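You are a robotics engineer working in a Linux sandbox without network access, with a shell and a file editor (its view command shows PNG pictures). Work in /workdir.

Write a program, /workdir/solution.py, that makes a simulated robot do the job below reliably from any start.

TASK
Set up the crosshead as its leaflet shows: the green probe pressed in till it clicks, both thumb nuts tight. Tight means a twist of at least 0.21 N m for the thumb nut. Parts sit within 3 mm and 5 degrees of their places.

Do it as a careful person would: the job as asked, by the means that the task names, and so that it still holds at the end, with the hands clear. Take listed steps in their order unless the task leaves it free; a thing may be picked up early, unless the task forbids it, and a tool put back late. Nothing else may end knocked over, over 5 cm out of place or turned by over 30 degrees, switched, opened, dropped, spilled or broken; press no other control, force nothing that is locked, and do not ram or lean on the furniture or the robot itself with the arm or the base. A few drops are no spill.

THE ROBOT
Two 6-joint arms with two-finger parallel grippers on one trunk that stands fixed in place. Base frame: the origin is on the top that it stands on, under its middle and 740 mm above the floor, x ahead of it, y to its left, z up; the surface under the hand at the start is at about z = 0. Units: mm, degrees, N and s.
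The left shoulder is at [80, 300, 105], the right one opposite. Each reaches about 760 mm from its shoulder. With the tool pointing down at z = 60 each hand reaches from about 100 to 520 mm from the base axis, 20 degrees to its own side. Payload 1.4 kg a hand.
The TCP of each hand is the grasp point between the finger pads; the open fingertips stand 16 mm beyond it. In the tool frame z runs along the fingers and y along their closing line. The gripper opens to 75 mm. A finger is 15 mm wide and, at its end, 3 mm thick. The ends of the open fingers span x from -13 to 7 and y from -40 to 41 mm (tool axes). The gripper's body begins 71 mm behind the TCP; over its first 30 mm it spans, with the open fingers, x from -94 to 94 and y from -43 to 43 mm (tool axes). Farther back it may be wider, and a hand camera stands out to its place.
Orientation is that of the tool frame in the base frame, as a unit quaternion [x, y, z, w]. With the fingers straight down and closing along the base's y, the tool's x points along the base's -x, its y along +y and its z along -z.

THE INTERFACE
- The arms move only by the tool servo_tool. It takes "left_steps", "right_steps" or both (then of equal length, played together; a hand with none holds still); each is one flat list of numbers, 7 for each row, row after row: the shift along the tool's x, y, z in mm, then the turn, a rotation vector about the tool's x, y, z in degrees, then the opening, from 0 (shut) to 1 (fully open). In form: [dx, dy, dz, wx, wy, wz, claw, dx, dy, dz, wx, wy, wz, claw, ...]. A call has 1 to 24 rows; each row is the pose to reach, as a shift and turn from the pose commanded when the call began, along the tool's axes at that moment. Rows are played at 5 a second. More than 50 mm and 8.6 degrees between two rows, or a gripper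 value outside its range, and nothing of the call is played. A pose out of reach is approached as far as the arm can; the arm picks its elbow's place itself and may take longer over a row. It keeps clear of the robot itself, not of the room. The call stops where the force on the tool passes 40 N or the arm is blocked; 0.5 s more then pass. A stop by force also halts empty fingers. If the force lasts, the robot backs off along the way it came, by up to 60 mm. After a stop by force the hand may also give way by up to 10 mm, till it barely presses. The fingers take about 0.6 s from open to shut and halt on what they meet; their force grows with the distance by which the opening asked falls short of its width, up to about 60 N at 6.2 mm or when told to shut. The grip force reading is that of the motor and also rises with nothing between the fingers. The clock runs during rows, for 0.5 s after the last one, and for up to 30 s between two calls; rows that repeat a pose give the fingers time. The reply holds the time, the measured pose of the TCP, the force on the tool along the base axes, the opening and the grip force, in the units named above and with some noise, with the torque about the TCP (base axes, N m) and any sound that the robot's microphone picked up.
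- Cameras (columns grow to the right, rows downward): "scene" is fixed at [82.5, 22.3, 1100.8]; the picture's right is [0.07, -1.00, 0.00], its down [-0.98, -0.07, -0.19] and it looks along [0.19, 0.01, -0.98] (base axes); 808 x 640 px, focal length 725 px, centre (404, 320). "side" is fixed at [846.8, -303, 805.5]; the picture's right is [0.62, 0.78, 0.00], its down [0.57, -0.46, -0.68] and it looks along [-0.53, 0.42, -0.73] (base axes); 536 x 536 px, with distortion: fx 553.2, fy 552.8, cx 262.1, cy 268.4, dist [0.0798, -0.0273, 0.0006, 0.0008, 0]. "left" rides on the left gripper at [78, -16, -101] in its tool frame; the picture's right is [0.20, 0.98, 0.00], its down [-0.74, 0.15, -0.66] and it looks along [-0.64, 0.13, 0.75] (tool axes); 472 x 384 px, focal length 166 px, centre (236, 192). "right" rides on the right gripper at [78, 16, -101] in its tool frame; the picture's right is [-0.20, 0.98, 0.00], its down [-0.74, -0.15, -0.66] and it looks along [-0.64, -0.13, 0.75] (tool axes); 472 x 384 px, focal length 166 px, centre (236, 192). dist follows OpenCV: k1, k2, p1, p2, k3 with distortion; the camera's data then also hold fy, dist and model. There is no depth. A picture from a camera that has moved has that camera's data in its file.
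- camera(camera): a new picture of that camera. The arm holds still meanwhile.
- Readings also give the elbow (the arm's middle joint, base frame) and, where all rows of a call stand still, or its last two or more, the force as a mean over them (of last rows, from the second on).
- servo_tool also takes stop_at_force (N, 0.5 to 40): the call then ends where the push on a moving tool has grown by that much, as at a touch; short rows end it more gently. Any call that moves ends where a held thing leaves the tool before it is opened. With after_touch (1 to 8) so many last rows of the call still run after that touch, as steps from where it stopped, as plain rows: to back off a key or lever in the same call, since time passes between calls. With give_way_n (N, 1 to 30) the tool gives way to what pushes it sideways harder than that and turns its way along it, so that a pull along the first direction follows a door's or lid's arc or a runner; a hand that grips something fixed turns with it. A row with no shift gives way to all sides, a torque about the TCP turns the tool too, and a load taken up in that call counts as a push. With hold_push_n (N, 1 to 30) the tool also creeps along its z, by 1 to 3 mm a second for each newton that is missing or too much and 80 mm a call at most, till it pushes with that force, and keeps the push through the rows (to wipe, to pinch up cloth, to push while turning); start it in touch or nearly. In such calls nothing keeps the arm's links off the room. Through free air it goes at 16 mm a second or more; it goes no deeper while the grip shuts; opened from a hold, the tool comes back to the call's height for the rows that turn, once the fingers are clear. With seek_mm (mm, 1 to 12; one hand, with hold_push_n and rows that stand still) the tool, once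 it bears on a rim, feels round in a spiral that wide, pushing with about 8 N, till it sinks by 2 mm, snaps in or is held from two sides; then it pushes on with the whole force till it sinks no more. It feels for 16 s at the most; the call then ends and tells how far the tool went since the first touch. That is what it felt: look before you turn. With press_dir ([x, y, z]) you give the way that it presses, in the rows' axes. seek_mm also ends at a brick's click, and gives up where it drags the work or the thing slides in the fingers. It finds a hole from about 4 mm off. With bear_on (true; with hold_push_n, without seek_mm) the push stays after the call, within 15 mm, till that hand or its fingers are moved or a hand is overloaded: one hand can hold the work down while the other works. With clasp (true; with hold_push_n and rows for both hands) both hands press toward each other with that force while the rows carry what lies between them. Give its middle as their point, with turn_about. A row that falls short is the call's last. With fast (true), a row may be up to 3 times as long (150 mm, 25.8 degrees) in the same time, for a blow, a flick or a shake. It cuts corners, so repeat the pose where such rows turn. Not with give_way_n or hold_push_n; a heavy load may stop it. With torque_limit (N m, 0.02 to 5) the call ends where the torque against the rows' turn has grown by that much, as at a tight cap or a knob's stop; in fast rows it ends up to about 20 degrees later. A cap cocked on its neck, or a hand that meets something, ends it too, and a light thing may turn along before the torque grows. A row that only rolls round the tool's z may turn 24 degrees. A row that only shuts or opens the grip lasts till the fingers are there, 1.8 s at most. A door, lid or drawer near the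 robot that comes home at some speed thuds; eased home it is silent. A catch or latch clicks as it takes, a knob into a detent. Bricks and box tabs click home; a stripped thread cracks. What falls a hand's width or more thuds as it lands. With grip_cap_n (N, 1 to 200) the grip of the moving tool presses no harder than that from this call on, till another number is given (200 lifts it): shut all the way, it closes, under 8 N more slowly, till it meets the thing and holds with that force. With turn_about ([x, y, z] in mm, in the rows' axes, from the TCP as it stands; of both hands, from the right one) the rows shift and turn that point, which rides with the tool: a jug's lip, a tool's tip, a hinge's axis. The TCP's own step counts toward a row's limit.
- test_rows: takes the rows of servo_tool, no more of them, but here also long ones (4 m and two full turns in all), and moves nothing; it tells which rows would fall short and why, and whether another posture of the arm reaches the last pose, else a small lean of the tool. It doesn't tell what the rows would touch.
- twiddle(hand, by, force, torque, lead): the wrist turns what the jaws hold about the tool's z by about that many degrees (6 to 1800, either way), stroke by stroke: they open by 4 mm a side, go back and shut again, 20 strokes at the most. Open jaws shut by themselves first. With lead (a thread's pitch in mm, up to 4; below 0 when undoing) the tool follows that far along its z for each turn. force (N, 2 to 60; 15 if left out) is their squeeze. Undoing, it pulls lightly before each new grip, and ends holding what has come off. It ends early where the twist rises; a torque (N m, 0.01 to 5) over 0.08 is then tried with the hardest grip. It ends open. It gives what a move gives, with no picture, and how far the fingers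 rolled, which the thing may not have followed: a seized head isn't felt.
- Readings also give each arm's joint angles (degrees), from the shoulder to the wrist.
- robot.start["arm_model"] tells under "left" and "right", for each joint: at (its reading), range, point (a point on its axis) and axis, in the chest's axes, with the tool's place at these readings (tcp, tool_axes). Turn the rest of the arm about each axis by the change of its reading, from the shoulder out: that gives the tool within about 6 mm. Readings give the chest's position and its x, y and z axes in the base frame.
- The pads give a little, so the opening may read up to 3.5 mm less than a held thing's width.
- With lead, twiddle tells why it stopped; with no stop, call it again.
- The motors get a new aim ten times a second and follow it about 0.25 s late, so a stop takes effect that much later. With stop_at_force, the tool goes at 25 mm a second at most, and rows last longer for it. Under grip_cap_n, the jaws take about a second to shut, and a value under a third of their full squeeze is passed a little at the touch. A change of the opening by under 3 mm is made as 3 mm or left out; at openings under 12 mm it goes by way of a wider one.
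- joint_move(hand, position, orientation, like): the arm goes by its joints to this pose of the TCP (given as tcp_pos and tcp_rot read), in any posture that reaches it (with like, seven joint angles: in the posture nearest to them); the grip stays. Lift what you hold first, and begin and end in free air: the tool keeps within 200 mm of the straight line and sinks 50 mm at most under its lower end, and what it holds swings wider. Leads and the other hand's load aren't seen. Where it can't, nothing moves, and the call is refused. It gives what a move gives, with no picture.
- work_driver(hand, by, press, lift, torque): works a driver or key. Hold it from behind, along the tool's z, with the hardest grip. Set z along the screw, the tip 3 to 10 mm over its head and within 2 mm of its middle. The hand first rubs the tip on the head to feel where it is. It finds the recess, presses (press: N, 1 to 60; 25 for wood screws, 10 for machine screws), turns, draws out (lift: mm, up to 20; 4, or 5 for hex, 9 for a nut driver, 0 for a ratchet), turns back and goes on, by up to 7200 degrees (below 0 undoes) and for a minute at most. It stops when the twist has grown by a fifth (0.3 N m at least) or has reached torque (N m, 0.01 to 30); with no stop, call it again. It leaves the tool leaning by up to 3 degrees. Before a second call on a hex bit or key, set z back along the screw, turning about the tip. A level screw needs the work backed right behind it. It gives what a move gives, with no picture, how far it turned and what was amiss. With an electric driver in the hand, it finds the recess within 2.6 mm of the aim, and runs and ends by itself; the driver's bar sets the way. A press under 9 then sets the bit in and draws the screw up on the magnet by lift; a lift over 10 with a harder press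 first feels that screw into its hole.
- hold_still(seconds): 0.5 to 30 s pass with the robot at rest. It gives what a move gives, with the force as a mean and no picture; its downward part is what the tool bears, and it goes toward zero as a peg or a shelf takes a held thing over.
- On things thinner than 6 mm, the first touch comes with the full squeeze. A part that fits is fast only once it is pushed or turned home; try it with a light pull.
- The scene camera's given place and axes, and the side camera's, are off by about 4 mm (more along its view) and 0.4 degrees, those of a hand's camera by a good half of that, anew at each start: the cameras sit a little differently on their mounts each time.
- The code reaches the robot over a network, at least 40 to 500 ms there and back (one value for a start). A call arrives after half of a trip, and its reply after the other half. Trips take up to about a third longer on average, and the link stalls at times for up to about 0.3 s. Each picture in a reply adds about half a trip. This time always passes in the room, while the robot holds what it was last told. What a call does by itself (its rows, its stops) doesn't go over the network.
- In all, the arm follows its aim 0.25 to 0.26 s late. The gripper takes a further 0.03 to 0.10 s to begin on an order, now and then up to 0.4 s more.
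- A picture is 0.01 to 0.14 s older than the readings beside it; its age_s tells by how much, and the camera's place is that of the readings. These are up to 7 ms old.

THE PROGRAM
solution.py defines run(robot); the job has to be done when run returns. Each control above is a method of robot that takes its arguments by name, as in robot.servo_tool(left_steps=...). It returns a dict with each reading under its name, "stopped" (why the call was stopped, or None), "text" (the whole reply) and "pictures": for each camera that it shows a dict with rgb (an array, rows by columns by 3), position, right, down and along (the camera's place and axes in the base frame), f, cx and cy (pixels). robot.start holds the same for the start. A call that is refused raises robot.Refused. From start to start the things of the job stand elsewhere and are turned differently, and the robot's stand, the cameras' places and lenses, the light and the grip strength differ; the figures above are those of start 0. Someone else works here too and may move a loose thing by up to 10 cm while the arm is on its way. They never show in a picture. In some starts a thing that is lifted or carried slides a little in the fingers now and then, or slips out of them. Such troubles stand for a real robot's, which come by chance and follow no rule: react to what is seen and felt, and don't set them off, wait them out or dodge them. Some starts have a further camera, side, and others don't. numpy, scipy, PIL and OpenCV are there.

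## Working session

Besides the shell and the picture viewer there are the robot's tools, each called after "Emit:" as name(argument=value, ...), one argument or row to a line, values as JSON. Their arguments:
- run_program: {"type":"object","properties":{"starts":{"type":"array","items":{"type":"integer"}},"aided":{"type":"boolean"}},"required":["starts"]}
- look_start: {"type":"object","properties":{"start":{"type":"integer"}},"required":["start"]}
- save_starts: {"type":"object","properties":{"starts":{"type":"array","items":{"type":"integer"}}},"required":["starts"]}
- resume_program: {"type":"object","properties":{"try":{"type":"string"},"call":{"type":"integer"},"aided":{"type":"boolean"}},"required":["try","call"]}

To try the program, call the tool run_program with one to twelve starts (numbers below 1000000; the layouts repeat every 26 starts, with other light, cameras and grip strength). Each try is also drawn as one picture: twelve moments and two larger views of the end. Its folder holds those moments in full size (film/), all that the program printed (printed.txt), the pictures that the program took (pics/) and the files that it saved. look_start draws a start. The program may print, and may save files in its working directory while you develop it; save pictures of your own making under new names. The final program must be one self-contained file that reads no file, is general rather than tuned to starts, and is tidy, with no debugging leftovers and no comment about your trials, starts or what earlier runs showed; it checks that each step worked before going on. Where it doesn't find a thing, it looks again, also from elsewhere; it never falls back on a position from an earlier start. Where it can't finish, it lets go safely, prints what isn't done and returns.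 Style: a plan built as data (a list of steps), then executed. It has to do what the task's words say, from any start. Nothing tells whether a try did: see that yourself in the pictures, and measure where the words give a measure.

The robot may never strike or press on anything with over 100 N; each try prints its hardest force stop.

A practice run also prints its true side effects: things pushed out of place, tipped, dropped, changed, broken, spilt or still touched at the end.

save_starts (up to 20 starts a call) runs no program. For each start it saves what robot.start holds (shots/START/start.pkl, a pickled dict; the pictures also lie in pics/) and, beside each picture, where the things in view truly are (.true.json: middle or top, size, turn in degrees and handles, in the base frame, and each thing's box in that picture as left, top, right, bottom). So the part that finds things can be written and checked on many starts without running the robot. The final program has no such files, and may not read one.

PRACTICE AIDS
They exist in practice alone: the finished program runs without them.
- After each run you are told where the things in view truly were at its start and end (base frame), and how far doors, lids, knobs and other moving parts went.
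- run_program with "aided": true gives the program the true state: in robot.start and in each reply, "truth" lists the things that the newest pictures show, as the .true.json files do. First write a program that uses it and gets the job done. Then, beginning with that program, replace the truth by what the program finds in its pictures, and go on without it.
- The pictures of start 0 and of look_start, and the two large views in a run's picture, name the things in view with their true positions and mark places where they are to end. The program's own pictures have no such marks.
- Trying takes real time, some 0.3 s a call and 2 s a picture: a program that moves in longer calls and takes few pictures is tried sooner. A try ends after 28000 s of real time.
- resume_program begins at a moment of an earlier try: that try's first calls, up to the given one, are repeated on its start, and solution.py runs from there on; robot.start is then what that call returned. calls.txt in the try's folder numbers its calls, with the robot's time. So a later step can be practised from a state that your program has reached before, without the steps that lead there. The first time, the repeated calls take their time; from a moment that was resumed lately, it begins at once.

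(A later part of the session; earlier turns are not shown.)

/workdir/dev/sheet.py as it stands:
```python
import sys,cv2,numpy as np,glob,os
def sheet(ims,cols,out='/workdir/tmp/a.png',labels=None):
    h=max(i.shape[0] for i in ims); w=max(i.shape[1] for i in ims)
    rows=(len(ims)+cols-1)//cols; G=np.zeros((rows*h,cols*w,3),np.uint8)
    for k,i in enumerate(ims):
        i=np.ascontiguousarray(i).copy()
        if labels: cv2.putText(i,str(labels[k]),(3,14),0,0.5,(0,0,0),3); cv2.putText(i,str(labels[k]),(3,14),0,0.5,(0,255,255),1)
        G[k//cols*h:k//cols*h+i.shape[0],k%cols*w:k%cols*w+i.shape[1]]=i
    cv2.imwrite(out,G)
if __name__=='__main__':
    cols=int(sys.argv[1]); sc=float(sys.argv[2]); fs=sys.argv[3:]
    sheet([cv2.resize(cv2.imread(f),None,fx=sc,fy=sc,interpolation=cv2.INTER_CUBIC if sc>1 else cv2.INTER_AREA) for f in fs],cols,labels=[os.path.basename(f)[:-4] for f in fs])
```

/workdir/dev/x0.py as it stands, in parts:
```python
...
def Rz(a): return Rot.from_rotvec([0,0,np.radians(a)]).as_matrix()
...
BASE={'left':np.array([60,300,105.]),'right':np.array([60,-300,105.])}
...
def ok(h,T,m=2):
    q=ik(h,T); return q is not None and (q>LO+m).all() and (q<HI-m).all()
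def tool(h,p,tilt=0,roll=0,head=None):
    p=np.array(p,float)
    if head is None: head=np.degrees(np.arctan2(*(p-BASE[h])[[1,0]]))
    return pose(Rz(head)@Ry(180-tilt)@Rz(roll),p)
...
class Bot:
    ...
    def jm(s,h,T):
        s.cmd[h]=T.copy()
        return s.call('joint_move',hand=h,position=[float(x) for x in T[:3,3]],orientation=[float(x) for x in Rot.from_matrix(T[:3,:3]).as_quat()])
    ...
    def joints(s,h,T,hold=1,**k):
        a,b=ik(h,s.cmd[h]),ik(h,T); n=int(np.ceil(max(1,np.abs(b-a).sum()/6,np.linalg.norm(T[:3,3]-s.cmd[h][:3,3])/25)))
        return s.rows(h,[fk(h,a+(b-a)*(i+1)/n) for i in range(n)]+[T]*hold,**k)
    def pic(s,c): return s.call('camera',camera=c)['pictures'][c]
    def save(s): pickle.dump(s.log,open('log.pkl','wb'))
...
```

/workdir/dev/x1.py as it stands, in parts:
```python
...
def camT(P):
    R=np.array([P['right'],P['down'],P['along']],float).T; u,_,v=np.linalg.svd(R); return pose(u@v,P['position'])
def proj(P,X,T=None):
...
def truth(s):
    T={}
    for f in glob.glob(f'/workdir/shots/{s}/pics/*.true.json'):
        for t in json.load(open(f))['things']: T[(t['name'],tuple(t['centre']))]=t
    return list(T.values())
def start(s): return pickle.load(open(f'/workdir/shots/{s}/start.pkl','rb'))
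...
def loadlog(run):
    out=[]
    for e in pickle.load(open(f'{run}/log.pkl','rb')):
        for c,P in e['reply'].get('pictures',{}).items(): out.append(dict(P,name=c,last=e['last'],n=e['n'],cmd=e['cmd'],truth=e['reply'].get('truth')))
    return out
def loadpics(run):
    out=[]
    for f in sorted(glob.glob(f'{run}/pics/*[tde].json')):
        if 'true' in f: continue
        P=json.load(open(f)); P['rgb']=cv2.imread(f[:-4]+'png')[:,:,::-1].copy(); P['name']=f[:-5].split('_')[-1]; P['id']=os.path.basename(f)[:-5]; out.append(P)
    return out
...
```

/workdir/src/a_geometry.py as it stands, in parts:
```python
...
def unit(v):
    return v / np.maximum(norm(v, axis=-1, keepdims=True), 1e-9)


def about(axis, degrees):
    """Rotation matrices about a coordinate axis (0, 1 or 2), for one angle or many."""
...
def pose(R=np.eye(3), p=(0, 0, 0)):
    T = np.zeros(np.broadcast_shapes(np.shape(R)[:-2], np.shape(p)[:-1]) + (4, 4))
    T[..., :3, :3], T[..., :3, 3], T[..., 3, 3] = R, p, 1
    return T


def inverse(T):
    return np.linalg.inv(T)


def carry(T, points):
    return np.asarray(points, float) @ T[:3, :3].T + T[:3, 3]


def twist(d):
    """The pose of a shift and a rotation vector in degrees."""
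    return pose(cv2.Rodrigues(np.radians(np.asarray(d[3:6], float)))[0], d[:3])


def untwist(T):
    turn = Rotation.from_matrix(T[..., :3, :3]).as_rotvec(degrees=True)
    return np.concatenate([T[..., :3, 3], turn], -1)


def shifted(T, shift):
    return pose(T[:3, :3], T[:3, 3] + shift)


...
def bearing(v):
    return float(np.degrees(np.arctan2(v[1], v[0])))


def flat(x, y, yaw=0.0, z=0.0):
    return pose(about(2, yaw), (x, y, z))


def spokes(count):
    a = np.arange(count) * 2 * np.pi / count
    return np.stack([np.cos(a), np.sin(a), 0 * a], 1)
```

View /workdir/tmp/a.png

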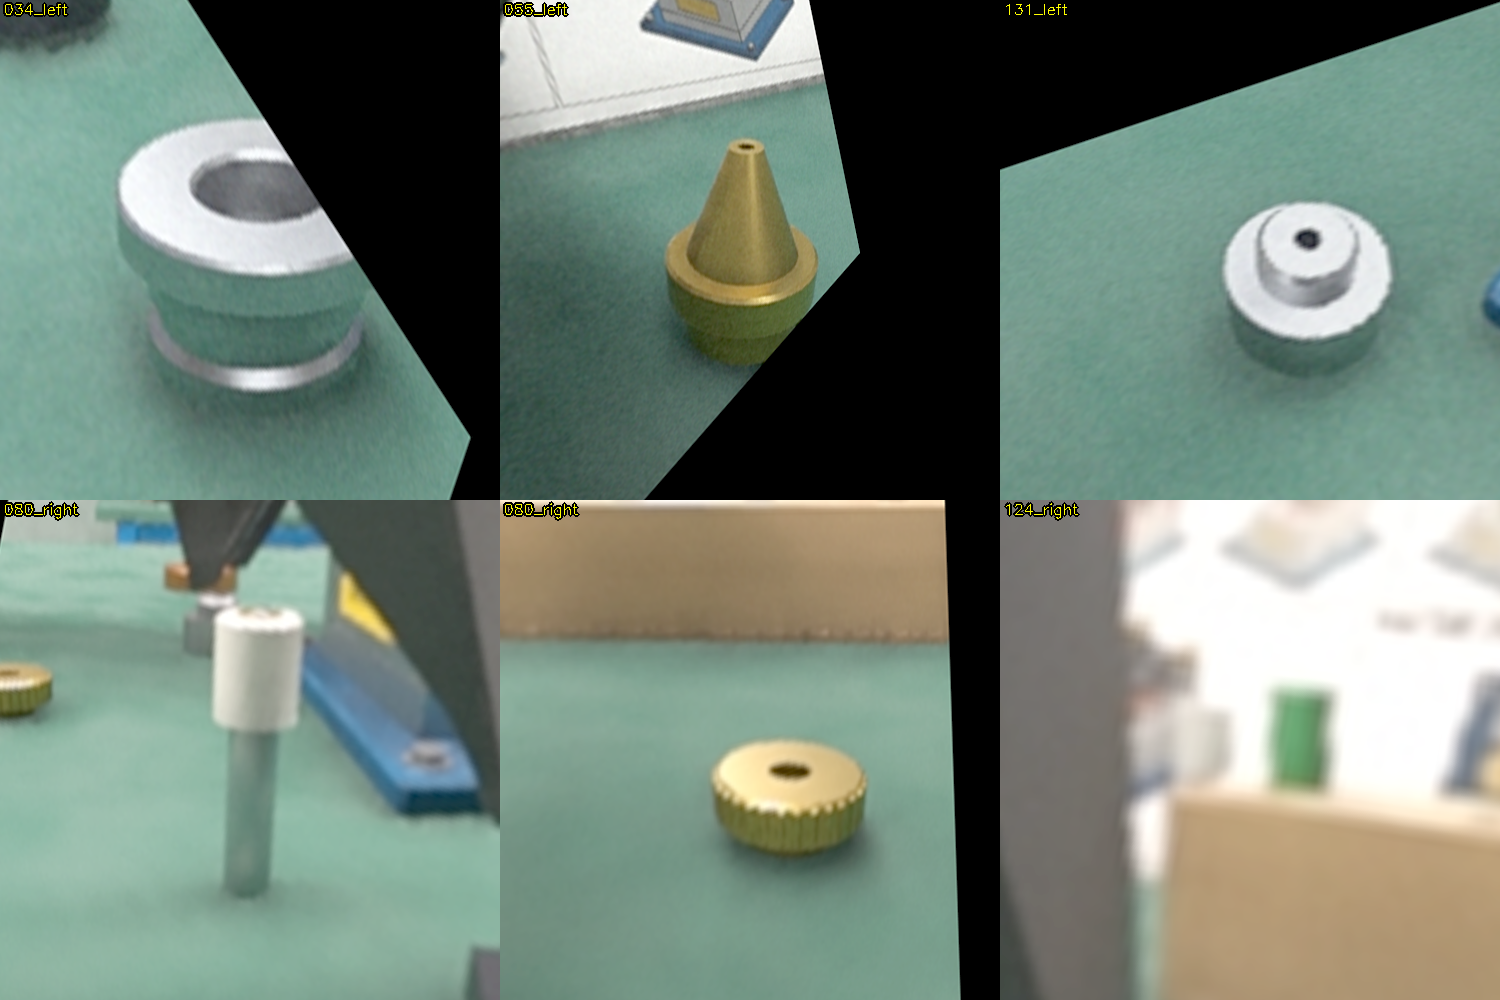

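```bash
cd /workdir; cat > src/b_shapes.py <<'E'
# ---------------------------------------------------------------- shapes


@dataclass
class Shape:
    """A solid made of upright cones and boxes, with the edges by which it is seen.

    A rim's or an outline's last number tells whether the picture is brighter
    outside it (1), inside it (-1) or either (0).
    """

    cones: tuple = ()     # x, y, z0, z1, r0, r1
    boxes: tuple = ()     # x, y, z0, z1, half x, half y
    bores: tuple = ()     # x, y, z0, z1, r
    rims: tuple = ()      # x, y, z, r, contrast
    outlines: tuple = ()  # z, half x, half y, contrast
    flanks: tuple = ()    # z0, z1, r0, r1
    spacing: float = 2.5

    def __post_init__(self):
        edges = [(np.zeros((0, 3)), np.zeros((0, 3)), 0)]
        for x, y, z, r, contrast in self.rims:
            out = spokes(int(np.clip(6.3 * r / self.spacing, 10, 48)))
            edges.append(((x, y, z) + r * out, np.cross(UP, out), contrast))
        for z, a, b, contrast in self.outlines:
            for out, half, length in zip(spokes(4), (a, b, a, b), (b, a, b, a)):
                along = np.cross(UP, out)
                s = np.linspace(2 - length, length - 2, int(length / self.spacing))[:, None]
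                edges.append((z * UP + half * out + s * along, along + 0 * s, contrast))
        self.points = np.vstack([e[0] for e in edges])
        self.tangents = np.vstack([e[1] for e in edges])
        self.contrasts = np.concatenate([np.full(len(e[0]), e[2]) for e in edges])
        self.radius = max([np.hypot(c[0], c[1]) + max(c[4:]) for c in self.cones]
                          + [np.hypot(abs(b[0]) + b[4], abs(b[1]) + b[5]) for b in self.boxes])
        self.height = max(s[3] for s in (*self.cones, *self.boxes))

    def distance(self, points):
        """How far points of the shape's frame lie outside it."""
        x, y, z = np.moveaxis(points, -1, 0)
        d = np.full(x.shape, 1e3)
        for cx, cy, z0, z1, r0, r1 in self.cones:
            r = r0 + (r1 - r0) * np.clip((z - z0) / (z1 - z0), 0, 1)
            d = np.minimum(d, corner(np.hypot(x - cx, y - cy) - r, np.maximum(z0 - z, z - z1)))
        for cx, cy, z0, z1, a, b in self.boxes:
            side = corner(np.abs(x - cx) - a, np.abs(y - cy) - b)
            d = np.minimum(d, corner(side, np.maximum(z0 - z, z - z1)))
        for cx, cy, z0, z1, r in self.bores:
            d = np.maximum(d, -np.maximum(np.hypot(x - cx, y - cy) - r, np.maximum(z0 - z, z - z1)))
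        return d

    def edges(self, eye):
        """Edge points, their tangents and contrasts, as seen from a point of the shape's frame."""
        points, tangents = [self.points], [self.tangents]
        for z0, z1, r0, r1 in self.flanks:
            slope = (r1 - r0) / (z1 - z0)
            cosine = (r0 + slope * (eye[2] - z0)) / max(np.hypot(eye[0], eye[1]), 1e-6)
            if abs(cosine) >= 1:
                continue
            s = np.linspace(1, z1 - z0 - 1, max(2, int(1.3 * (z1 - z0) / self.spacing)))[:, None]
            for sign in (1, -1):
                out = about(2, bearing(eye) + sign * np.degrees(np.arccos(cosine)))[:, 0]
                points.append((r0 + slope * s) * out + (z0 + s) * UP)
                tangents.append(unit(UP + slope * out) + 0 * s)
        points = np.vstack(points)
        return points, np.vstack(tangents), np.r_[self.contrasts, np.zeros(len(points) - len(self.points))]


def corner(a, b):
    return np.hypot(np.maximum(a, 0), np.maximum(b, 0)) + np.minimum(np.maximum(a, b), 0)


def turned_shape(steps, bores=(), rims=(), flanks=(), spacing=2.0):
    """A shape of revolution: steps are (z0, z1, r0, r1), bores (z0, z1, r), rims (z, r)."""
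    return Shape(cones=[(0, 0, *s) for s in steps], bores=[(0, 0, *b) for b in bores],
                 rims=[(0, 0, z, r, 0) for z, r in rims], flanks=flanks, spacing=spacing)


TOP = 68.0
STUD_TOP = TOP + 80
HEATER_HOLES = [(40, 40), (40, -40), (-40, 40), (-40, -40)]
STUDS = [(0, 42), (0, -42)]
PROBE_HOLE = (-42, 0)

BLOCK = Shape(
    cones=[(x, y, TOP, STUD_TOP, 4, 4) for x, y in STUDS],
    boxes=[(0, 0, 0, 8, 73, 85.3), (0, 0, 0, TOP, 58, 58), (75, 0, 12, TOP - 2, 17, 26)],
    bores=[(0, 0, TOP - 30, TOP + 1, 21.7), (*PROBE_HOLE, TOP - 26, TOP + 1, 2.6)]
    + [(x, y, TOP - 38, TOP + 1, 5) for x, y in HEATER_HOLES],
    rims=[(0, 0, TOP, 21.7, 1), (*PROBE_HOLE, TOP, 2.56, 1)]
    + [(x, y, TOP, 4.92, 1) for x, y in HEATER_HOLES],
    outlines=[(TOP, 58, 58, -1), (8, 73, 85.3, 0)])
E
cat > src/c_sight.py <<'E'
# ---------------------------------------------------------------- pictures


def sample(image, uv, mode=cv2.INTER_LINEAR):
    """The image's values at an array of pixel positions."""
    shape = uv.shape[:-1]
    uv = uv.reshape(-1, 2).astype(np.float32)
    grid = np.resize(uv, (len(uv) // 1024 + 1, 1024, 2))
    values = cv2.remap(image, grid, None, mode, borderMode=cv2.BORDER_REPLICATE)
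    return values.reshape((-1,) + image.shape[2:])[:len(uv)].reshape(shape + image.shape[2:])


def camera_pose(picture):
    u, _, v = np.linalg.svd(np.array([picture[k] for k in ("right", "down", "along")], float).T)
    return pose(u @ v, picture["position"])


class View:
    """A picture, the best known pose of its camera, and the solids that hide part of it."""

    def __init__(self, picture, T, hiders=()):
        self.T, self.hiders = T, list(hiders)
        self.focal = np.array([picture["f"], picture.get("fy", picture["f"])])
        self.centre = np.array([picture["cx"], picture["cy"]]) - 0.5
        rgb = np.asarray(picture["rgb"], np.float32)
        if picture.get("dist") is not None:
            K = np.array([[self.focal[0], 0, self.centre[0]], [0, self.focal[1], self.centre[1]], [0, 0, 1]])
            rgb = cv2.undistort(rgb, K, np.array(picture["dist"], float))
        self.rgb = cv2.GaussianBlur(rgb, (0, 0), 0.6)
        r, g, b = np.moveaxis(self.rgb, -1, 0)
        self.tones = np.dstack([(r + g + b) / 3, 1.3 * (r - g), 0.6 * (r + g) - 1.2 * b])
        self.size = np.array(rgb.shape[1::-1])

    def pixels(self, points):
        """Pixel positions of points of the camera's frame."""
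        return self.centre + self.focal * points[..., :2] / np.maximum(points[..., 2:], 1)

    def project(self, points):
        return self.pixels(carry(inverse(self.T), points))

    def inside(self, uv, border=3):
        return ((uv > border) & (uv < self.size - 1 - border)).all(-1)

    def on_level(self, uv, z):
        """Where the rays through pixels meet a level plane."""
        rays = np.concatenate([(uv - self.centre) / self.focal, np.ones_like(uv[..., :1])], -1) @ self.T[:3, :3].T
        return self.T[:3, 3] + rays * (z - self.T[2, 3]) / np.minimum(rays[..., 2:], -1e-3)

    def hidden(self, points, solids, margin):
        """Which points of the base frame lie behind one of the solids, given as (shape, pose)."""
        eye = self.T[:3, 3]
        rays, length = unit(eye - points), norm(eye - points, axis=1)
        found = np.zeros(len(points), bool)
        for shape, T in solids:
            middle = carry(T, UP * shape.height / 2)
            reach = np.hypot(shape.radius, shape.height / 2) + max(margin, 0)
            along = ((middle - points) * rays).sum(1)
            near = (norm(middle - points - along[:, None] * rays, axis=1) < reach) & (along > -reach) & ~found
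            if near.any():
                s = along[near, None] + np.arange(-reach, reach, 2.0)
                d = shape.distance(carry(inverse(T), points[near, None] + s[..., None] * rays[near, None]))
                found[near] = ((d < np.minimum(margin, s / 3 - 0.7)) & (s > 0) & (s < length[near, None] - 20)).any(1)
        return found


@dataclass
class Fit:
    """Where a shape was seen, and how well its edges agreed with the picture."""

    T: np.ndarray
    shift: np.ndarray
    agreement: float
    count: int
    information: np.ndarray


class Outline:
    """The edges of a shape that a view should show if the shape stood near a pose."""

    def __init__(self, view, shape, T, others=()):
        points, tangents, contrasts = shape.edges(carry(inverse(T), view.T[:3, 3]))
        placed = carry(T, points)
        seen = view.inside(view.project(placed)) & ~view.hidden(placed, [(shape, T)], -0.3)
        seen &= ~view.hidden(placed, [*view.hiders, *others], 1.5)
        self.view, self.points, self.tangents, self.contrasts = view, points[seen], tangents[seen], contrasts[seen]

    def at(self, T):
        """Pixel positions and normals of the edges, for one pose of the shape or many."""
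        M = inverse(self.view.T) @ T
        R = np.swapaxes(M[..., :3, :3], -1, -2)
        points = self.points @ R + M[..., None, :3, 3]
        uv = self.view.pixels(points)
        along = unit(self.view.pixels(points + 0.1 * self.tangents @ R) - uv)
        return uv, np.stack([-along[..., 1], along[..., 0]], -1)

    def strength(self, step):
        """Edge strength of steps in tone across the edges (first axis: the edges)."""
        contrast = self.contrasts.reshape((-1,) + (1,) * (step.ndim - 2))
        return np.where(contrast == 0, norm(step, axis=-1), contrast * step[..., 0])

    def scores(self, poses, blur):
        """How well each pose lays the edges on steps of the picture, from 0 to 1."""
        tones = cv2.GaussianBlur(self.view.tones, (0, 0), blur)
        uv, normal = (np.swapaxes(a, 0, 1) for a in self.at(poses))
        along = normal[..., ::-1] * (1, -1)
        across, beside = (sample(tones, uv + blur * d) - sample(tones, uv - blur * d) for d in (normal, along))
        return np.tanh(np.maximum(self.strength(across) - norm(beside, axis=-1), 0) / 18).mean(0)

    def measure(self, T, reach):
        """For each edge point the offset of the nearest clear step, and whether there is one."""
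        uv, normal = self.at(T)
        s = np.arange(-reach - 1, reach + 1.01, 0.5)
        tones = sample(self.view.tones, uv[:, None] + normal[:, None] * s[:, None], cv2.INTER_CUBIC)
        g, s = self.strength(tones[:, 2:] - tones[:, :-2]), s[2:-2]
        before, peak, after = g[:, :-2], g[:, 1:-1], g[:, 2:]
        merit = np.where((peak >= before) & (peak > after), np.minimum(peak, 12 + 0.3 * peak), 0)
        i, k = np.arange(len(g)), (merit * np.exp(-(s / reach) ** 2)).argmax(1)
        before, peak, after = before[i, k], peak[i, k], after[i, k]
        offset = s[k] + 0.25 * np.clip((before - after) / np.minimum(before - 2 * peak + after, -1e-6), -1, 1)
        return uv + normal * offset[:, None], normal, np.where(merit[i, k] > 4, np.minimum(peak / 15, 1), 0)


def fit_shape(view, shape, T, spread, pivot=None, start=None, others=(), reaches=(3, 2, 1.5, 1.5)):
    """Fits a shape's edges to a view.

    The shape is expected at T, give or take `spread` along and about the axes of `pivot`.
    """
    pivot = T if pivot is None else pivot
    tail, spread = inverse(pivot) @ T, np.maximum(spread, 1e-3)
    x = np.zeros(6) if start is None else untwist(inverse(pivot) @ start @ inverse(tail))
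    outline = Outline(view, shape, pivot @ twist(x) @ tail, others)
    if len(outline.points) < 12:
        return Fit(T, x, 0.0, 0, np.zeros((6, 6)))
    for reach in reaches:
        target, normal, weight = outline.measure(pivot @ twist(x) @ tail, reach)
        for scale in (reach / 2, reach / 3, reach / 4):
            poses = np.array([pivot @ twist(x + d) @ tail for d in np.vstack([np.zeros(6), 0.01 * np.eye(6)])])
            errors = ((outline.at(poses)[0] - target) * normal).sum(-1)
            error, J = errors[0], (errors[1:] - errors[0]).T / 0.01
            w = weight / (1 + (error / scale) ** 2) ** 2
            information = J.T @ (w[:, None] * J)
            x = x - np.linalg.solve(information + np.diag(spread ** -2.0), J.T @ (w * error) + x / spread ** 2)
    agreement = float(np.mean(np.sqrt(weight) * (np.abs(error) < 0.7)))
    return Fit(pivot @ twist(x) @ tail, x, agreement, len(error), information)


def search_shape(view, shape, T, spread, guesses, blur=1.2, tries=3, **options):
    """Fits a shape from the best few of many guessed poses."""
    outline = Outline(view, shape, T, options.get("others", ()))
    if len(outline.points) < 12:
        return Fit(T, np.zeros(6), 0.0, 0, np.zeros((6, 6)))
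    scores, middles = outline.scores(guesses, blur), view.project(guesses[:, :3, 3])
    fits = []
    for _ in range(tries):
        best = scores.argmax()
        fits.append(fit_shape(view, shape, T, spread, start=guesses[best], **options))
        scores[norm(middles - middles[best], axis=1) < 2.5 * blur] = -1
    return max(fits, key=lambda f: f.agreement * min(1, f.count / (0.7 * len(outline.points))))
E
cat > dev/lib.py <<'E'
import glob as _g, sys as _s
_s.path.insert(0,'/workdir/dev')
for _f in sorted(_g.glob('/workdir/src/*.py')): exec(compile(open(_f).read(),_f,'exec'))
import pickle, json, os, glob, time
from sheet import sheet
from x1 import truth, start, loadlog, loadpics
np.set_printoptions(precision=2,suppress=True,linewidth=200)
def overlay(view,items,centre=None,half=40,k=5):
    """items: (shape,T,colour)"""
    c=view.project(carry(items[0][1],UP*items[0][0].height/2)) if centre is None else centre
    M=np.array([[k,0,k*(half-c[0])],[0,k,k*(half-c[1])]],float)
    im=cv2.warpAffine((255*(np.clip(view.rgb,0,255)/255)**.75).astype(np.uint8)[:,:,::-1].copy(),M,(int(2*half*k),int(2*half*k)),flags=cv2.INTER_CUBIC)
    for sh,T,col in items:
        o=Outline(view,sh,T,[(a,b) for a,b,_ in items if b is not T])
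        if len(o.points):
            for p in o.at(T)[0]@M[:,:2].T+M[:,2]: cv2.circle(im,tuple(np.round(p*4).astype(int)),5,col,-1,cv2.LINE_AA,2)
    return im
E
cat > dev/fitparts.py <<'E'
from lib import *
def mk(name,d):
    S=turned_shape
    if name=='flow sleeve': return S([(0,28,21,21),(28,40,27,27)],[(28,41,12.5)],[(d['zt'],27),(40,d['ri'])],[])
    if name=='brass guider': return S([(0,d['z0'],12,12),(d['z0'],d['z1'],15,15),(d['z1'],43,d['r1'],d['r2'])],[],[(d['z1'],15),(d['z1'],d['r1']),(43,d['r2']),(d['z0'],15),(0,d['r0'])],[(d['z1'],43,d['r1'],d['r2']),(d['z0'],d['z1'],15,15)])
    if name=='melt ring': return S([(0,16,27,27)],[(-1,17,15.5)],[(d['zt'],27),(16,d['ri']),(0,27),(0,d['ri2'])],[(0,16,27,27)])
    if name=='die carrier': return S([(0,22,27,27)],[(-1,23,12.5),(12,23,16.5)],[(d['zt'],27),(22,d['ri']),(0,27),(0,d['ri2'])],[(0,22,27,27)])
    if name=='nosed die': return S([(0,d['z1'],16,16),(0,26,9,9)],[],[(d['z1'],16),(26,d['r1']),(26,d['ri'])],[])
    if name=='thrust collar': return S([(0,9,11,11)],[(-1,10,4.6)],[(9,11),(9,d['ri'])],[])
    if name=='cartridge heater': return S([(0,36,4.5,4.5),(d['z1'],58,8,8)],[],[(d['zt'],8),(d['z1'],8),(58,d['ri'])],[(d['z1'],57,8,8),(0,36,d['r0'],d['r0'])])
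    if name=='thumb nut': return S([(4,14,15,15)],[(-1,15,4)],[(d['zt'],d['r']),(14,d['ri']),(d['z0'],d['r'])],[(4,13,d['r'],d['r'])])
    if name=='clamp plate': return Shape(boxes=[(0,0,0,10,58,21)],bores=[(0,0,-1,11,10)],rims=[(0,0,10,d['ri'],0),(d['x'],0,10,d['r2'],0),(-d['x'],0,10,d['r2'],0)],outlines=[(10,58,21,0),(0,58,21,0)])
D={'flow sleeve':dict(zt=39.5,ri=12.7),'brass guider':dict(z0=10,z1=19,r1=11,r2=3,r0=12),'melt ring':dict(zt=15.5,ri=15.5,ri2=15.5),'die carrier':dict(zt=21.5,ri=16.5,ri2=12.5),'nosed die':dict(z1=16,r1=9,ri=2.5),'thrust collar':dict(ri=4.6),'cartridge heater':dict(z1=36,zt=57.5,ri=4.2,r0=4.5),'thumb nut':dict(zt=13,r=14.8,ri=4,z0=4),'clamp plate':dict(ri=10,r2=4.6,x=42)}
if __name__=='__main__':
    L=[P for P in loadpics('../runs/006_start0') if not P['id'].startswith('000')]
    ims=[];lab=[];obs=[]
    for name,d in D.items():
        F=[]
        for t in truth(0):
            if t['name']!=name: continue
            T=flat(*t['centre'][:2],t['yaw'])
            for P in L:
                v=View(P,camera_pose(P)); c=carry(inverse(v.T),t['centre']); uv=v.pixels(c)
                if not(40<c[2]<190 and 45<uv[0]<425 and 35<uv[1]<150): continue
                g=np.arange(-20,20.1,1.3); G=np.array([shifted(T,(x,y,z)) for x in g for y in g for z in (0,6)])
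                f=search_shape(v,mk(name,d),T,np.array([15,15,6,2,2,3.]),G)
                if f.agreement>.55: F.append([v,T,f,P['id']])
        keys=list(d)
        for it in range(6):
            H=np.eye(len(keys))*.3; g=np.zeros(len(keys))
            for e in F:
                v,T,f,_=e; sh=mk(name,d); e[2]=f=fit_shape(v,sh,T,np.array([15,15,6,2,2,3.]),start=f.T,reaches=(2.5,1.5))
                eye=carry(inverse(f.T),v.T[:3,3]); X,tn,ct=sh.edges(eye); o=Outline(v,sh,f.T); m=np.array([np.abs(o.points-p).sum(1).min()<1e-9 for p in X])
                tg,n,w=o.measure(f.T,2); err=lambda X,T:((v.project(carry(T,X))-tg)*n).sum(1); e0=err(X[m],f.T); w=w/(1+(e0/.7)**2)**2
                J=[]
                for k in keys:
                    X2=mk(name,dict(d,**{k:d[k]+1e-4})).edges(eye)[0]; J.append((err(X2[m],f.T)-e0)/1e-4 if len(X2)==len(X) else 0*e0)
                J=np.array(J).T; K=np.array([(err(X[m],f.T@twist(.01*u))-e0)/.01 for u in np.eye(6)]).T
                A=K.T@(w[:,None]*K)+np.diag(np.array([15,15,6,2,2,3.])**-2); Bm=J.T@(w[:,None]*K)
                H+=J.T@(w[:,None]*J)-Bm@np.linalg.solve(A,Bm.T); g+=J.T@(w*e0)
            for k,x in zip(keys,np.linalg.solve(H,g)): d[k]-=x
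        print(name,len(F),{k:round(float(x),2) for k,x in d.items()},'agree',np.round([e[2].agreement for e in F],2),'z',np.round([e[2].shift[2] for e in F],1))
        for e in F[:1]+F[-1:]: ims.append(overlay(e[0],[(mk(name,d),e[2].T,(0,0,255))],half=50 if name.split()[1] in 'sleeve ring carrier plate' else 30,k=3 if name.split()[1] in 'sleeve ring carrier plate' else 5)); lab.append(e[3])
    sheet(ims,6,labels=lab)
E
cd dev; time python3 fitparts.py
```

```text
flow sleeve 4 {'zt': 39.24, 'ri': 13.12} agree [0.9  0.8  0.88 0.91] z [ 0.5 -0.7  4.3  4. ]
brass guider 5 {'z0': 10.23, 'z1': 19.95, 'r1': 11.11, 'r2': 2.91, 'r0': 11.93} agree [0.76 0.77 0.79 0.77 0.72] z [-0.4  3.5  4.  -1.8  2.1]
melt ring 4 {'zt': 14.88, 'ri': 15.86, 'ri2': 15.66} agree [0.8  0.67 0.75 0.83] z [2.9 1.1 5.3 3.4]
die carrier 3 {'zt': 21.21, 'ri': 16.52, 'ri2': 11.72} agree [0.65 0.64 0.71] z [6.3 1.6 4.9]
nosed die 5 {'z1': 17.22, 'r1': 8.59, 'ri': 2.31} agree [0.92 0.95 0.97 0.88 0.94] z [ 5.9  2.7  4.9  4.3 -0.7]
thrust collar 13 {'ri': 4.41} agree [0.89 0.98 0.98 0.89 0.85 0.94 0.96 0.87 0.85 0.96 0.85 0.98 0.79] z [ 0.8 -1.7 -0.4  1.5 -5.1 -0.4 -2.5 -1.8 -6.5 -7.6 -4.1 -1.  -6.5]
cartridge heater 6 {'z1': 36.85, 'zt': 56.89, 'ri': 4.34, 'r0': 4.76} agree [0.83 0.85 0.89 0.85 0.76 0.85] z [ 1.9  0.9 -1.9  1.6 -5.5 -7. ]
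thumb nut 13 {'zt': 13.06, 'r': 14.98, 'ri': 4.08, 'z0': 5.09} agree [0.97 0.9  0.92 0.78 0.56 0.74 0.98 0.96 0.86 1.   1.   0.91 0.98] z [-3.9 -2.9  1.2  1.6 -3.6  3.7  3.9  4.   4.3  6.8  3.6  7.7  9. ]
clamp plate 8 {'ri': 10.54, 'r2': 4.62, 'x': 42.0} agree [0.95 0.82 0.88 0.94 0.77 0.92 0.79 0.93] z [-4.5  0.4 -3.2 -1.3 -4.2 -1.6 -0.6 -2.6]
real	0m10.625s
user	0m9.513s
sys	0m0.705s
```

View /workdir/tmp/a.png

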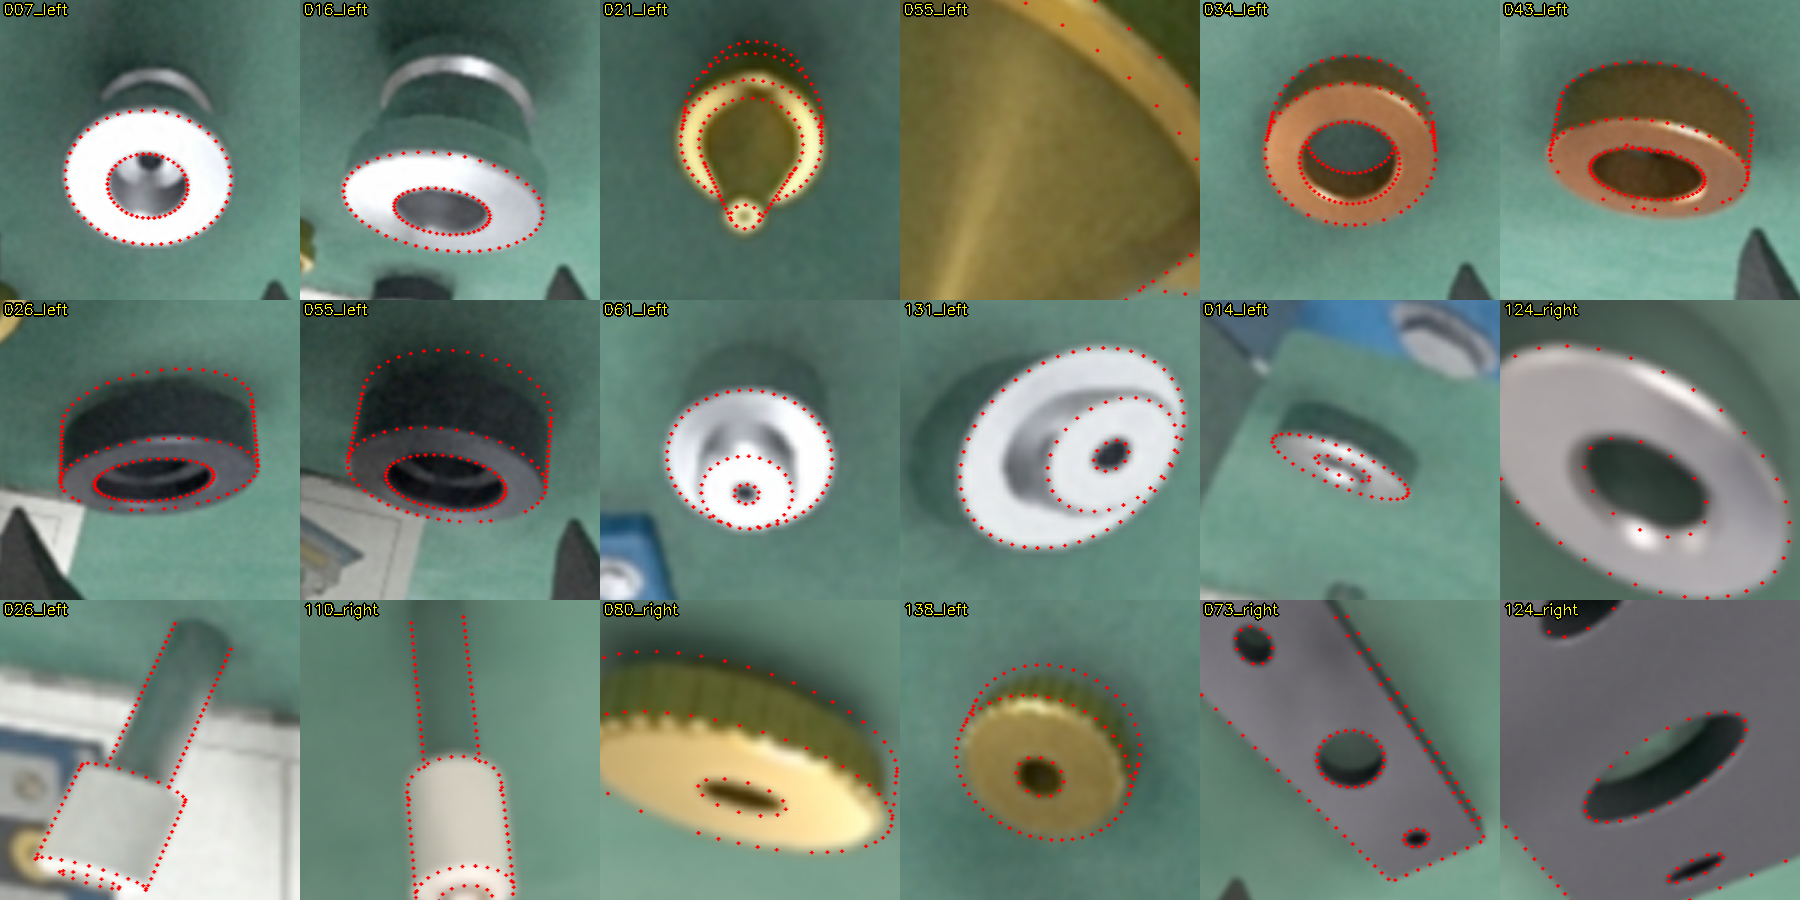

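```bash
cd /workdir; cat >> src/b_shapes.py <<'E'

SHAPES = {
    "sleeve": turned_shape([(0, 30, 21, 21), (30, 40, 27, 27)], [(29, 41, 12.5)], [(39.3, 27), (40, 13.1)]),
    "guider": turned_shape([(0, 10, 12, 12), (10, 20, 15, 15), (20, 43, 11.1, 2.9)], [],
                           [(10.2, 15), (19.9, 15), (20, 11.1), (43, 2.9)], [(10, 20, 15, 15), (20, 43, 11.1, 2.9)]),
    "ring": turned_shape([(0, 16, 27, 27)], [(-1, 17, 15.6)], [(0.3, 27), (0, 15.6), (15.2, 27), (16, 15.9)],
                         [(0, 16, 27, 27)]),
    "carrier": turned_shape([(0, 5, 15, 15), (5, 22, 27, 27)], [(-1, 23, 11.5), (12, 23, 16.5)],
                            [(5.2, 27), (21.3, 27), (22, 16.6)], [(5, 22, 27, 27)]),
    "die": turned_shape([(0, 17, 16, 16), (17, 26, 9, 9)], [], [(17, 16), (26, 8.6), (26, 2.3)]),
    "heater": turned_shape([(0, 37, 4.6, 4.6), (37, 58, 8, 8)], [], [(36.9, 8), (57, 8), (58, 4.3)],
                           [(0, 37, 4.7, 4.7), (37, 57, 8, 8)], 1.5),
    "probe": turned_shape([(0, 22, 2.2, 2.2), (22, 46, 7, 7)], [], [(22, 7), (45.5, 7)], [(22, 46, 7, 7)], 1.5),
    "plate": Shape(boxes=[(0, 0, 0, 10, 58, 21)], bores=[(0, 0, -1, 11, 10.5), (42, 0, -1, 11, 4.6), (-42, 0, -1, 11, 4.6)],
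                   rims=[(0, 0, 10, 10.5, 0), (42, 0, 10, 4.6, 0), (-42, 0, 10, 4.6, 0)],
                   outlines=[(10, 58, 21, 0), (0, 58, 21, 0)]),
    "collar": turned_shape([(0, 9, 11, 11)], [(-1, 10, 4.4)], [(8.8, 11), (9, 4.4)], spacing=1.5),
    "nut": turned_shape([(0, 4, 8, 8), (4, 14, 15, 15)], [(-1, 15, 4)], [(5, 15), (13.1, 15), (14, 4.1)],
                        [(4, 13, 15, 15)]),
}
E
cat > src/d_kinematics.py <<'E'
# ---------------------------------------------------------------- the arm's build

SHOULDER_OUT, UPPER_ARM, FOREARM, WRIST = 20.0, 264.0, np.array([-60.0, 0.0, 245.0]), 74.0
HAND = np.array([44.05, 0.0, 166.3])
OPENING = 75.0
MOVING_JOINTS = [0, 1, 3, 4, 5, 6]


class Chain:
    """Forward and inverse kinematics of one arm, for one posture or many."""

    def __init__(self, start, side):
        model = start["arm_model"][side]
        self.sign = float(np.sign(model["axis"][0][2]))
        self.base = np.array([*model["point"][0][:2], start["chest position"][2]])
        self.low, self.high = np.array(model["range"])[MOVING_JOINTS].T

    def links(self, q):
        """The shoulder, elbow and wrist points and the tool's pose."""
        q = np.moveaxis(np.asarray(q, float), -1, 0)
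        turn = about(2, self.sign * q[0])
        shoulder = self.base + SHOULDER_OUT * turn[..., 0]
        elbow = shoulder + UPPER_ARM * (turn @ about(1, q[1]))[..., 2]
        wrist = elbow + turn @ about(1, q[1] + q[2]) @ FOREARM
        pitched = turn @ about(1, q[1] + q[2] + q[3])
        R = pitched @ about(0, self.sign * (q[4] - 90)) @ about(2, self.sign * q[5])
        return shoulder, elbow, wrist, pose(R, wrist + WRIST * pitched[..., 2] + R @ HAND)

    def forward(self, q):
        return self.links(q)[3]

    def backward(self, T):
        """The joint angles for a tool pose; NaN where the arm is too short."""
        R = T[..., :3, :3]
        x, y, z = np.moveaxis(T[..., :3, 3] - R @ HAND - self.base, -1, 0)
        turn = np.degrees(np.arctan2(y, x))
        M = about(2, -turn) @ R
        yaw = np.degrees(np.arcsin(np.clip(-M[..., 1, 2], -1, 1)))
        pitch = (np.degrees(np.arctan2(M[..., 0, 2], M[..., 2, 2])) + 45) % 360 - 45
        rest = about(0, -yaw) @ about(1, -pitch) @ M
        roll = np.degrees(np.arctan2(rest[..., 1, 0], rest[..., 0, 0]))
        out = np.hypot(x, y) - SHOULDER_OUT - WRIST * np.sin(np.radians(pitch))
        up = z - WRIST * np.cos(np.radians(pitch))
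        fore = norm(FOREARM)
        cosine = (out ** 2 + up ** 2 - UPPER_ARM ** 2 - fore ** 2) / (2 * UPPER_ARM * fore)
        bend = np.arccos(np.where(np.abs(cosine) < 1, cosine, np.nan))
        lean = np.degrees(np.arctan2(out, up) - np.arctan2(fore * np.sin(bend), UPPER_ARM + fore * np.cos(bend)))
        elbow = np.degrees(bend + np.arctan2(-FOREARM[0], FOREARM[2]))
        return np.stack([self.sign * turn, lean, elbow, pitch - lean - elbow,
                         90 + self.sign * yaw, self.sign * roll], -1)

    def slack(self, q):
        """Degrees left to the nearest end of a joint's range or to a straight elbow."""
        room = np.minimum(np.minimum(q - self.low, self.high - q).min(-1), (q[..., 2] - 16) / 3)
        return np.where(np.isnan(room), -90.0, room)
E
cat > dev/calstudy.py <<'E'
from lib import *
NAME={'flow sleeve':'sleeve','brass guider':'guider','melt ring':'ring','die carrier':'carrier','nosed die':'die','thrust collar':'collar','cartridge heater':'heater','thumb nut':'nut','clamp plate':'plate','heat probe':'probe'}
def reading(r,h): return pose(Rotation.from_quat(r[h+'_tcp_rot']).as_matrix(),r[h+'_tcp_pos'])
def gather(s,L,B):
    S=start(s); out={}
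    for h in ('left','right'):
        ch=Chain(S,h); mount=inverse(reading(S,h))@camera_pose(S['pictures'][h]); obs=[]
        for P in L:
            if P['name']!=h: continue
            v=View(P,camera_pose(P)); Tt=v.T@inverse(mount); q=ch.backward(Tt)
            c=carry(inverse(v.T),carry(B,UP*TOP)); uv=v.pixels(c)
            if 60<c[2]<330 and 50<uv[0]<420 and 30<uv[1]<165:
                g=np.arange(-7,7.1,.5); G=np.array([v.T@twist([0,0,0,a,b,r])@inverse(v.T)@B for a in g for b in g for r in (-3,0,3)])
                f=search_shape(v,BLOCK,B,np.array([10,10,10,5,5,5.]),G,blur=1.5,pivot=Tt,reaches=(5,3,2,1.5,1.5))
                if f.agreement>.6: obs.append(dict(P=P,q=q,kind='block',rel=inverse(v.T)@f.T,shape=BLOCK,f=f,v=v))
            for t in truth(s):
                if t['name'] not in NAME or t['name']=='heat probe': continue
                T=flat(*t['centre'][:2],t['yaw']); c=carry(inverse(v.T),t['centre']); uv=v.pixels(c)
                if not(50<c[2]<230 and 35<uv[0]<435 and 30<uv[1]<155): continue
                g=np.arange(-24,24.1,1.5); G=np.array([shifted(T,(x,y,z)) for x in g for y in g for z in (0,)]); sh=SHAPES[NAME[t['name']]]
                f=search_shape(v,sh,T,np.array([15,15,6,2,2,3.]),G)
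                if f.agreement>.7: obs.append(dict(P=P,q=q,kind=NAME[t['name']],T=T,rel=inverse(v.T)@f.T,shape=sh,f=f,v=v))
        for o in obs:
            ol=Outline(o['v'],o['shape'],o['f'].T); tg,n,w=ol.measure(o['f'].T,1.5); e=((ol.at(o['f'].T)[0]-tg)*n).sum(1); m=(np.abs(e)<.7)&(w>.5)
            o.update(X=ol.points[m],tg=tg[m],n=n[m],id=o['P'].get('id'),focal=o['v'].focal,centre=o['v'].centre); del o['v'],o['P'],o['f'],o['shape']
        out[h]=(mount,obs)
    return out
if __name__=='__main__':
    L=loadpics('../runs/005_start0')+[P for P in loadpics('../runs/006_start0') if not P['id'].startswith('000')]
    out=gather(0,L,flat(328,123)); pickle.dump(out,open('../tmp/cal0.pkl','wb')); print({h:(len(o[1]),sum(x['kind']=='block' for x in o[1])) for h,o in out.items()}); print(out['left'][0].round(3),out['right'][0].round(3))
E
cat > dev/cal2.py <<'E'
from lib import *
import sys
def study(s,fn,B0):
  out=pickle.load(open(fn,'rb')); S=start(s)
  for h,(mount,obs) in out.items():
    ch=Chain(S,h); Q=np.array([o['q'] for o in obs])
    def grav(Q):
        sh,el,wr,T=ch.links(Q); r=lambda p:np.linalg.norm((p-ch.base)[:,:2],axis=1); g=T[:,:3,3]+T[:,:3,:3]@[-44,0,-130]
        m=[(1.3,(r(sh)+r(el))/2),(1.0,(r(el)+r(wr))/2),(.4,r(wr)),(1.0,r(g))]
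        return np.stack([0*Q[:,0],sum(a*(b-r(sh)) for a,b in m),sum(a*(b-r(el)) for a,b in m[1:]),1.0*(r(g)-r(wr)),0*Q[:,0],0*Q[:,0]],1)*9.81e-3
    Gv=grav(Q)
    for name,use in (('tool',[1]),('joints',[0]),('joints+mount',[0,3]),('joints+tool',[0,1]),('joints+mount+flex',[0,2,3]),('tool+flex',[1,2]),('all',[0,1,2]),('all+base',[0,1,2,4])):
        sig=np.r_[[3.]*6,[5.]*3,[3.]*3,[1.]*6,[2.]*3,[.3]*3,[3.]*3,[1.]*3,5,5,3,1]; mask=np.r_[np.repeat([k in use for k in range(5)],6),[True]*4]
        def res(y,per=False):
            x=np.zeros(34); x[mask]=y; C=twist(x[24:30]*[0,0,0,1,1,1]); C=pose(p=ch.base+x[24:27])@C@pose(p=-ch.base)
            Tc=C@ch.forward(Q+x[:6]+Gv*x[12:18])@twist(x[6:12])@mount@twist(x[18:24]); B=flat(B0[0]+x[30],B0[1]+x[31],B0[2]+x[33],x[32]); R=[]
            for o,T in zip(obs,Tc):
                X=carry(inverse(T)@(B if o['kind']=='block' else o['T']),o['X']); R.append(((o['centre']+o['focal']*X[:,:2]/X[:,2:]-o['tg'])*o['n']).sum(1))
            if per: return np.array([np.sqrt(np.mean(r**2)) for r in R])
            return np.concatenate([r*2/np.sqrt(len(r)) for r in R]+[y/sig[mask]])
        r=least_squares(res,np.zeros(mask.sum()),loss='soft_l1',f_scale=.5); p=res(r.x,True); b=np.array([o['kind']=='block' for o in obs])
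        print(h,name,'block %.2f parts %.2f'%(np.median(p[b]) if b.any() else 0,np.median(p[~b])),r.x)
if __name__=='__main__': study(0,'../tmp/cal0.pkl',(328,123,0))
E
cd dev; time python3 calstudy.py; time python3 cal2.py
```

```text
{'left': (72, 17), 'right': (33, 0)}
[[   0.2    -0.74   -0.64   77.92]
 [   0.98    0.15    0.13  -16.41]
 [   0.     -0.66    0.75 -100.77]
 [   0.      0.      0.      1.  ]] [[ -0.2   -0.74  -0.64  79.31]
 [  0.98  -0.15  -0.13  15.4 ]
 [  0.    -0.66   0.75 -99.97]
 [  0.     0.     0.     1.  ]]
left tool block 1.29 parts 1.85 [ 4.93  1.31  0.93  0.32  0.83 -2.54  0.47 -1.8   0.2  -0.01]
left joints block 1.12 parts 1.81 [-0.21  0.15  0.13  0.98  0.32  2.43 -1.98  1.38  4.57  0.4 ]
left joints+mount block 0.69 parts 1.53 [ 0.29  0.25  0.17  0.82  0.68  2.21  3.08  3.02  1.81  1.13 -0.09 -1.01 -2.28  0.77  2.04  0.2 ]
left joints+tool block 0.69 parts 1.53 [ 0.3   0.25  0.2   0.8   0.69  0.89 -0.91  2.07  0.88  0.99  0.99 -2.04 -2.29  0.76  1.98  0.2 ]
left joints+mount+flex block 0.71 parts 1.41 [ 0.38  1.58 -0.74  1.52  0.77  1.99 -0.   -0.1  -0.03  0.19 -0.   -0.    3.59 -0.41  1.1   0.46 -0.09 -1.37 -2.04  0.6   1.21  0.17]
left tool+flex block 0.82 parts 1.89 [ 1.59  1.57  1.63  0.42  0.99 -2.62  0.   -0.05  0.1   1.1  -0.   -0.   -1.83 -0.46  0.43  0.01]
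left all block 0.71 parts 1.41 [ 0.39  1.57 -0.73  1.51  0.79  0.88  1.05  2.26  1.71  1.08  0.27 -2.1   0.   -0.1  -0.03  0.18 -0.   -0.   -2.05  0.58  1.18  0.17]
left all+base block 0.44 parts 0.68 [ 0.02  0.44 -0.53  1.75 -0.62  1.17  1.78  0.23 -2.19  0.01 -0.15 -1.32 -0.    0.02  0.01 -0.13 -0.    0.    4.41  3.37 -7.04  0.05 -0.66 -0.   -2.81  1.88  1.42 -0.02]
right tool block 0.00 parts 1.26 [-6.42  1.71 -0.96 -0.76 -1.13 -3.45  0.    0.    0.    0.  ]
right joints block 0.00 parts 1.49 [-0.02  0.4  -0.79 -0.49 -1.35 -3.49  0.    0.    0.    0.  ]
right joints+mount block 0.00 parts 1.22 [-0.91  0.95 -0.92 -0.74 -0.78 -4.16  7.58  0.67 -3.07 -0.03  0.06 -0.04  0.    0.    0.    0.  ]
right joints+tool block 0.00 parts 1.20 [-0.93  0.96 -0.92 -0.92  0.27 -0.85  0.91  8.44 -3.1  -1.06  0.08 -3.39  0.    0.    0.    0.  ]
right joints+mount+flex block 0.00 parts 1.18 [-0.91 -1.3  -0.29 -1.06 -0.59 -4.26  0.    0.17  0.05  0.91 -0.   -0.    8.66  0.18  0.26  0.03  0.05 -0.04  0.    0.    0.    0.  ]
right tool+flex block 0.00 parts 1.12 [-7.86  1.79 -3.1  -0.7  -1.28 -3.54 -0.    0.1   0.01 -0.25  0.    0.    0.    0.    0.    0.  ]
right all block 0.00 parts 1.19 [-0.93 -1.31 -0.27 -1.37 -0.05 -0.81 -0.41  7.67 -0.18 -0.55  0.33 -3.53 -0.    0.17  0.05  0.9   0.    0.    0.    0.    0.    0.  ]
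right all+base block 0.00 parts 0.57 [-0.2   0.83 -0.65 -0.92  0.08 -1.79 -3.58 -0.3  -1.65 -0.46 -0.09 -1.53  0.    0.    0.04  0.26 -0.   -0.   -6.06  3.28 -0.92 -0.04 -0.72 -0.02  0.    0.    0.    0.  ]
real	0m11.422s
user	0m10.906s
sys	0m0.611s

real	0m6.753s
user	0m12.737s
sys	0m0.097s
```

```bash
cd /workdir/dev; python3 - <<'E'
from calstudy import *
for h in ('left','right'):
    M=np.array([inverse(reading(start(s),h))@camera_pose(start(s)['pictures'][h]) for s in range(26)])
    print(h,M[:,:3,3].mean(0),M[:,:3,3].std(0),np.round(M[:,:3,:3].mean(0),4).tolist(),untwist(inverse(M[0])@M).std(0))
L=loadlog('../runs/005_start0'); M=np.array([inverse(reading(P['last'],'left'))@camera_pose(P) for P in L if P['name']=='left']); print(M[:,:3,3].mean(0),M[:,:3,3].std(0),untwist(inverse(M[0])@M).std(0))
E
cat > ../solution.py <<'E'
import sys; sys.path.insert(0,'/workdir/dev')
from x1 import *
def run(robot):
    b=Bot(robot); rng=np.random.default_rng(1)
    pr=[t for t in robot.start['truth'] if t['name']=='heat probe'][0]
    b.jm('left',tool('left',[300,400,220],30)); b.jm('right',tool('right',[300,-400,220],30))
    for h in ('left','right'):
        n=0
        while n<45:
            a=rng.uniform(-75,25)*(1 if h=='left' else -1); r=rng.uniform(150,480); p=BASE[h]+Rz(a)@[r,0,0]; p[2]=rng.uniform(100,240)
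            T=tool(h,p,rng.uniform(0,35),0,a+rng.uniform(-90,90))
            if not ok(h,T,3) or p[0]>470 or p[0]<150: continue
            pts=np.array([[0,0,0,1],[78,0,-101,1],[-90,0,-50,1]])@T.T
            if pts[:,0].max()>540: continue
            if any(np.abs(x[:2]-[328,123]).max()<110 and x[2]<185 for x in pts): continue
            V=[]
            for P in (b.cmd[h],T):
                x=P[:3,3].copy(); x[2]=235; V.append(tool(h,x,35))
            if not all(ok(h,v) for v in V): continue
            for v in V: b.joints(h,v,hold=0)
            b.joints(h,T,hold=3); b.pic(h); n+=1
        b.joints(h,V[1]); b.joints(h,tool(h,[200,np.sign(BASE[h][1])*480,235],35))
    b.save()
E
```

```text
left [  78.25  -16.26 -100.53] [0.26 0.22 0.22] [[0.203, -0.7382, -0.6433], [0.9792, 0.1528, 0.1335], [-0.0002, -0.6571, 0.7538]] [0.22 0.27 0.21 0.08 0.06 0.06]
right [  77.85   16.3  -100.06] [0.91 0.93 0.16] [[-0.203, -0.7383, -0.6432], [0.9792, -0.1528, -0.1335], [0.0003, -0.6569, 0.754]] [0.91 0.69 0.64 0.07 0.07 0.07]
[  77.9   -16.23 -100.61] [0.19 0.2  0.17] [0.2  0.22 0.13 0.05 0.05 0.05]
```

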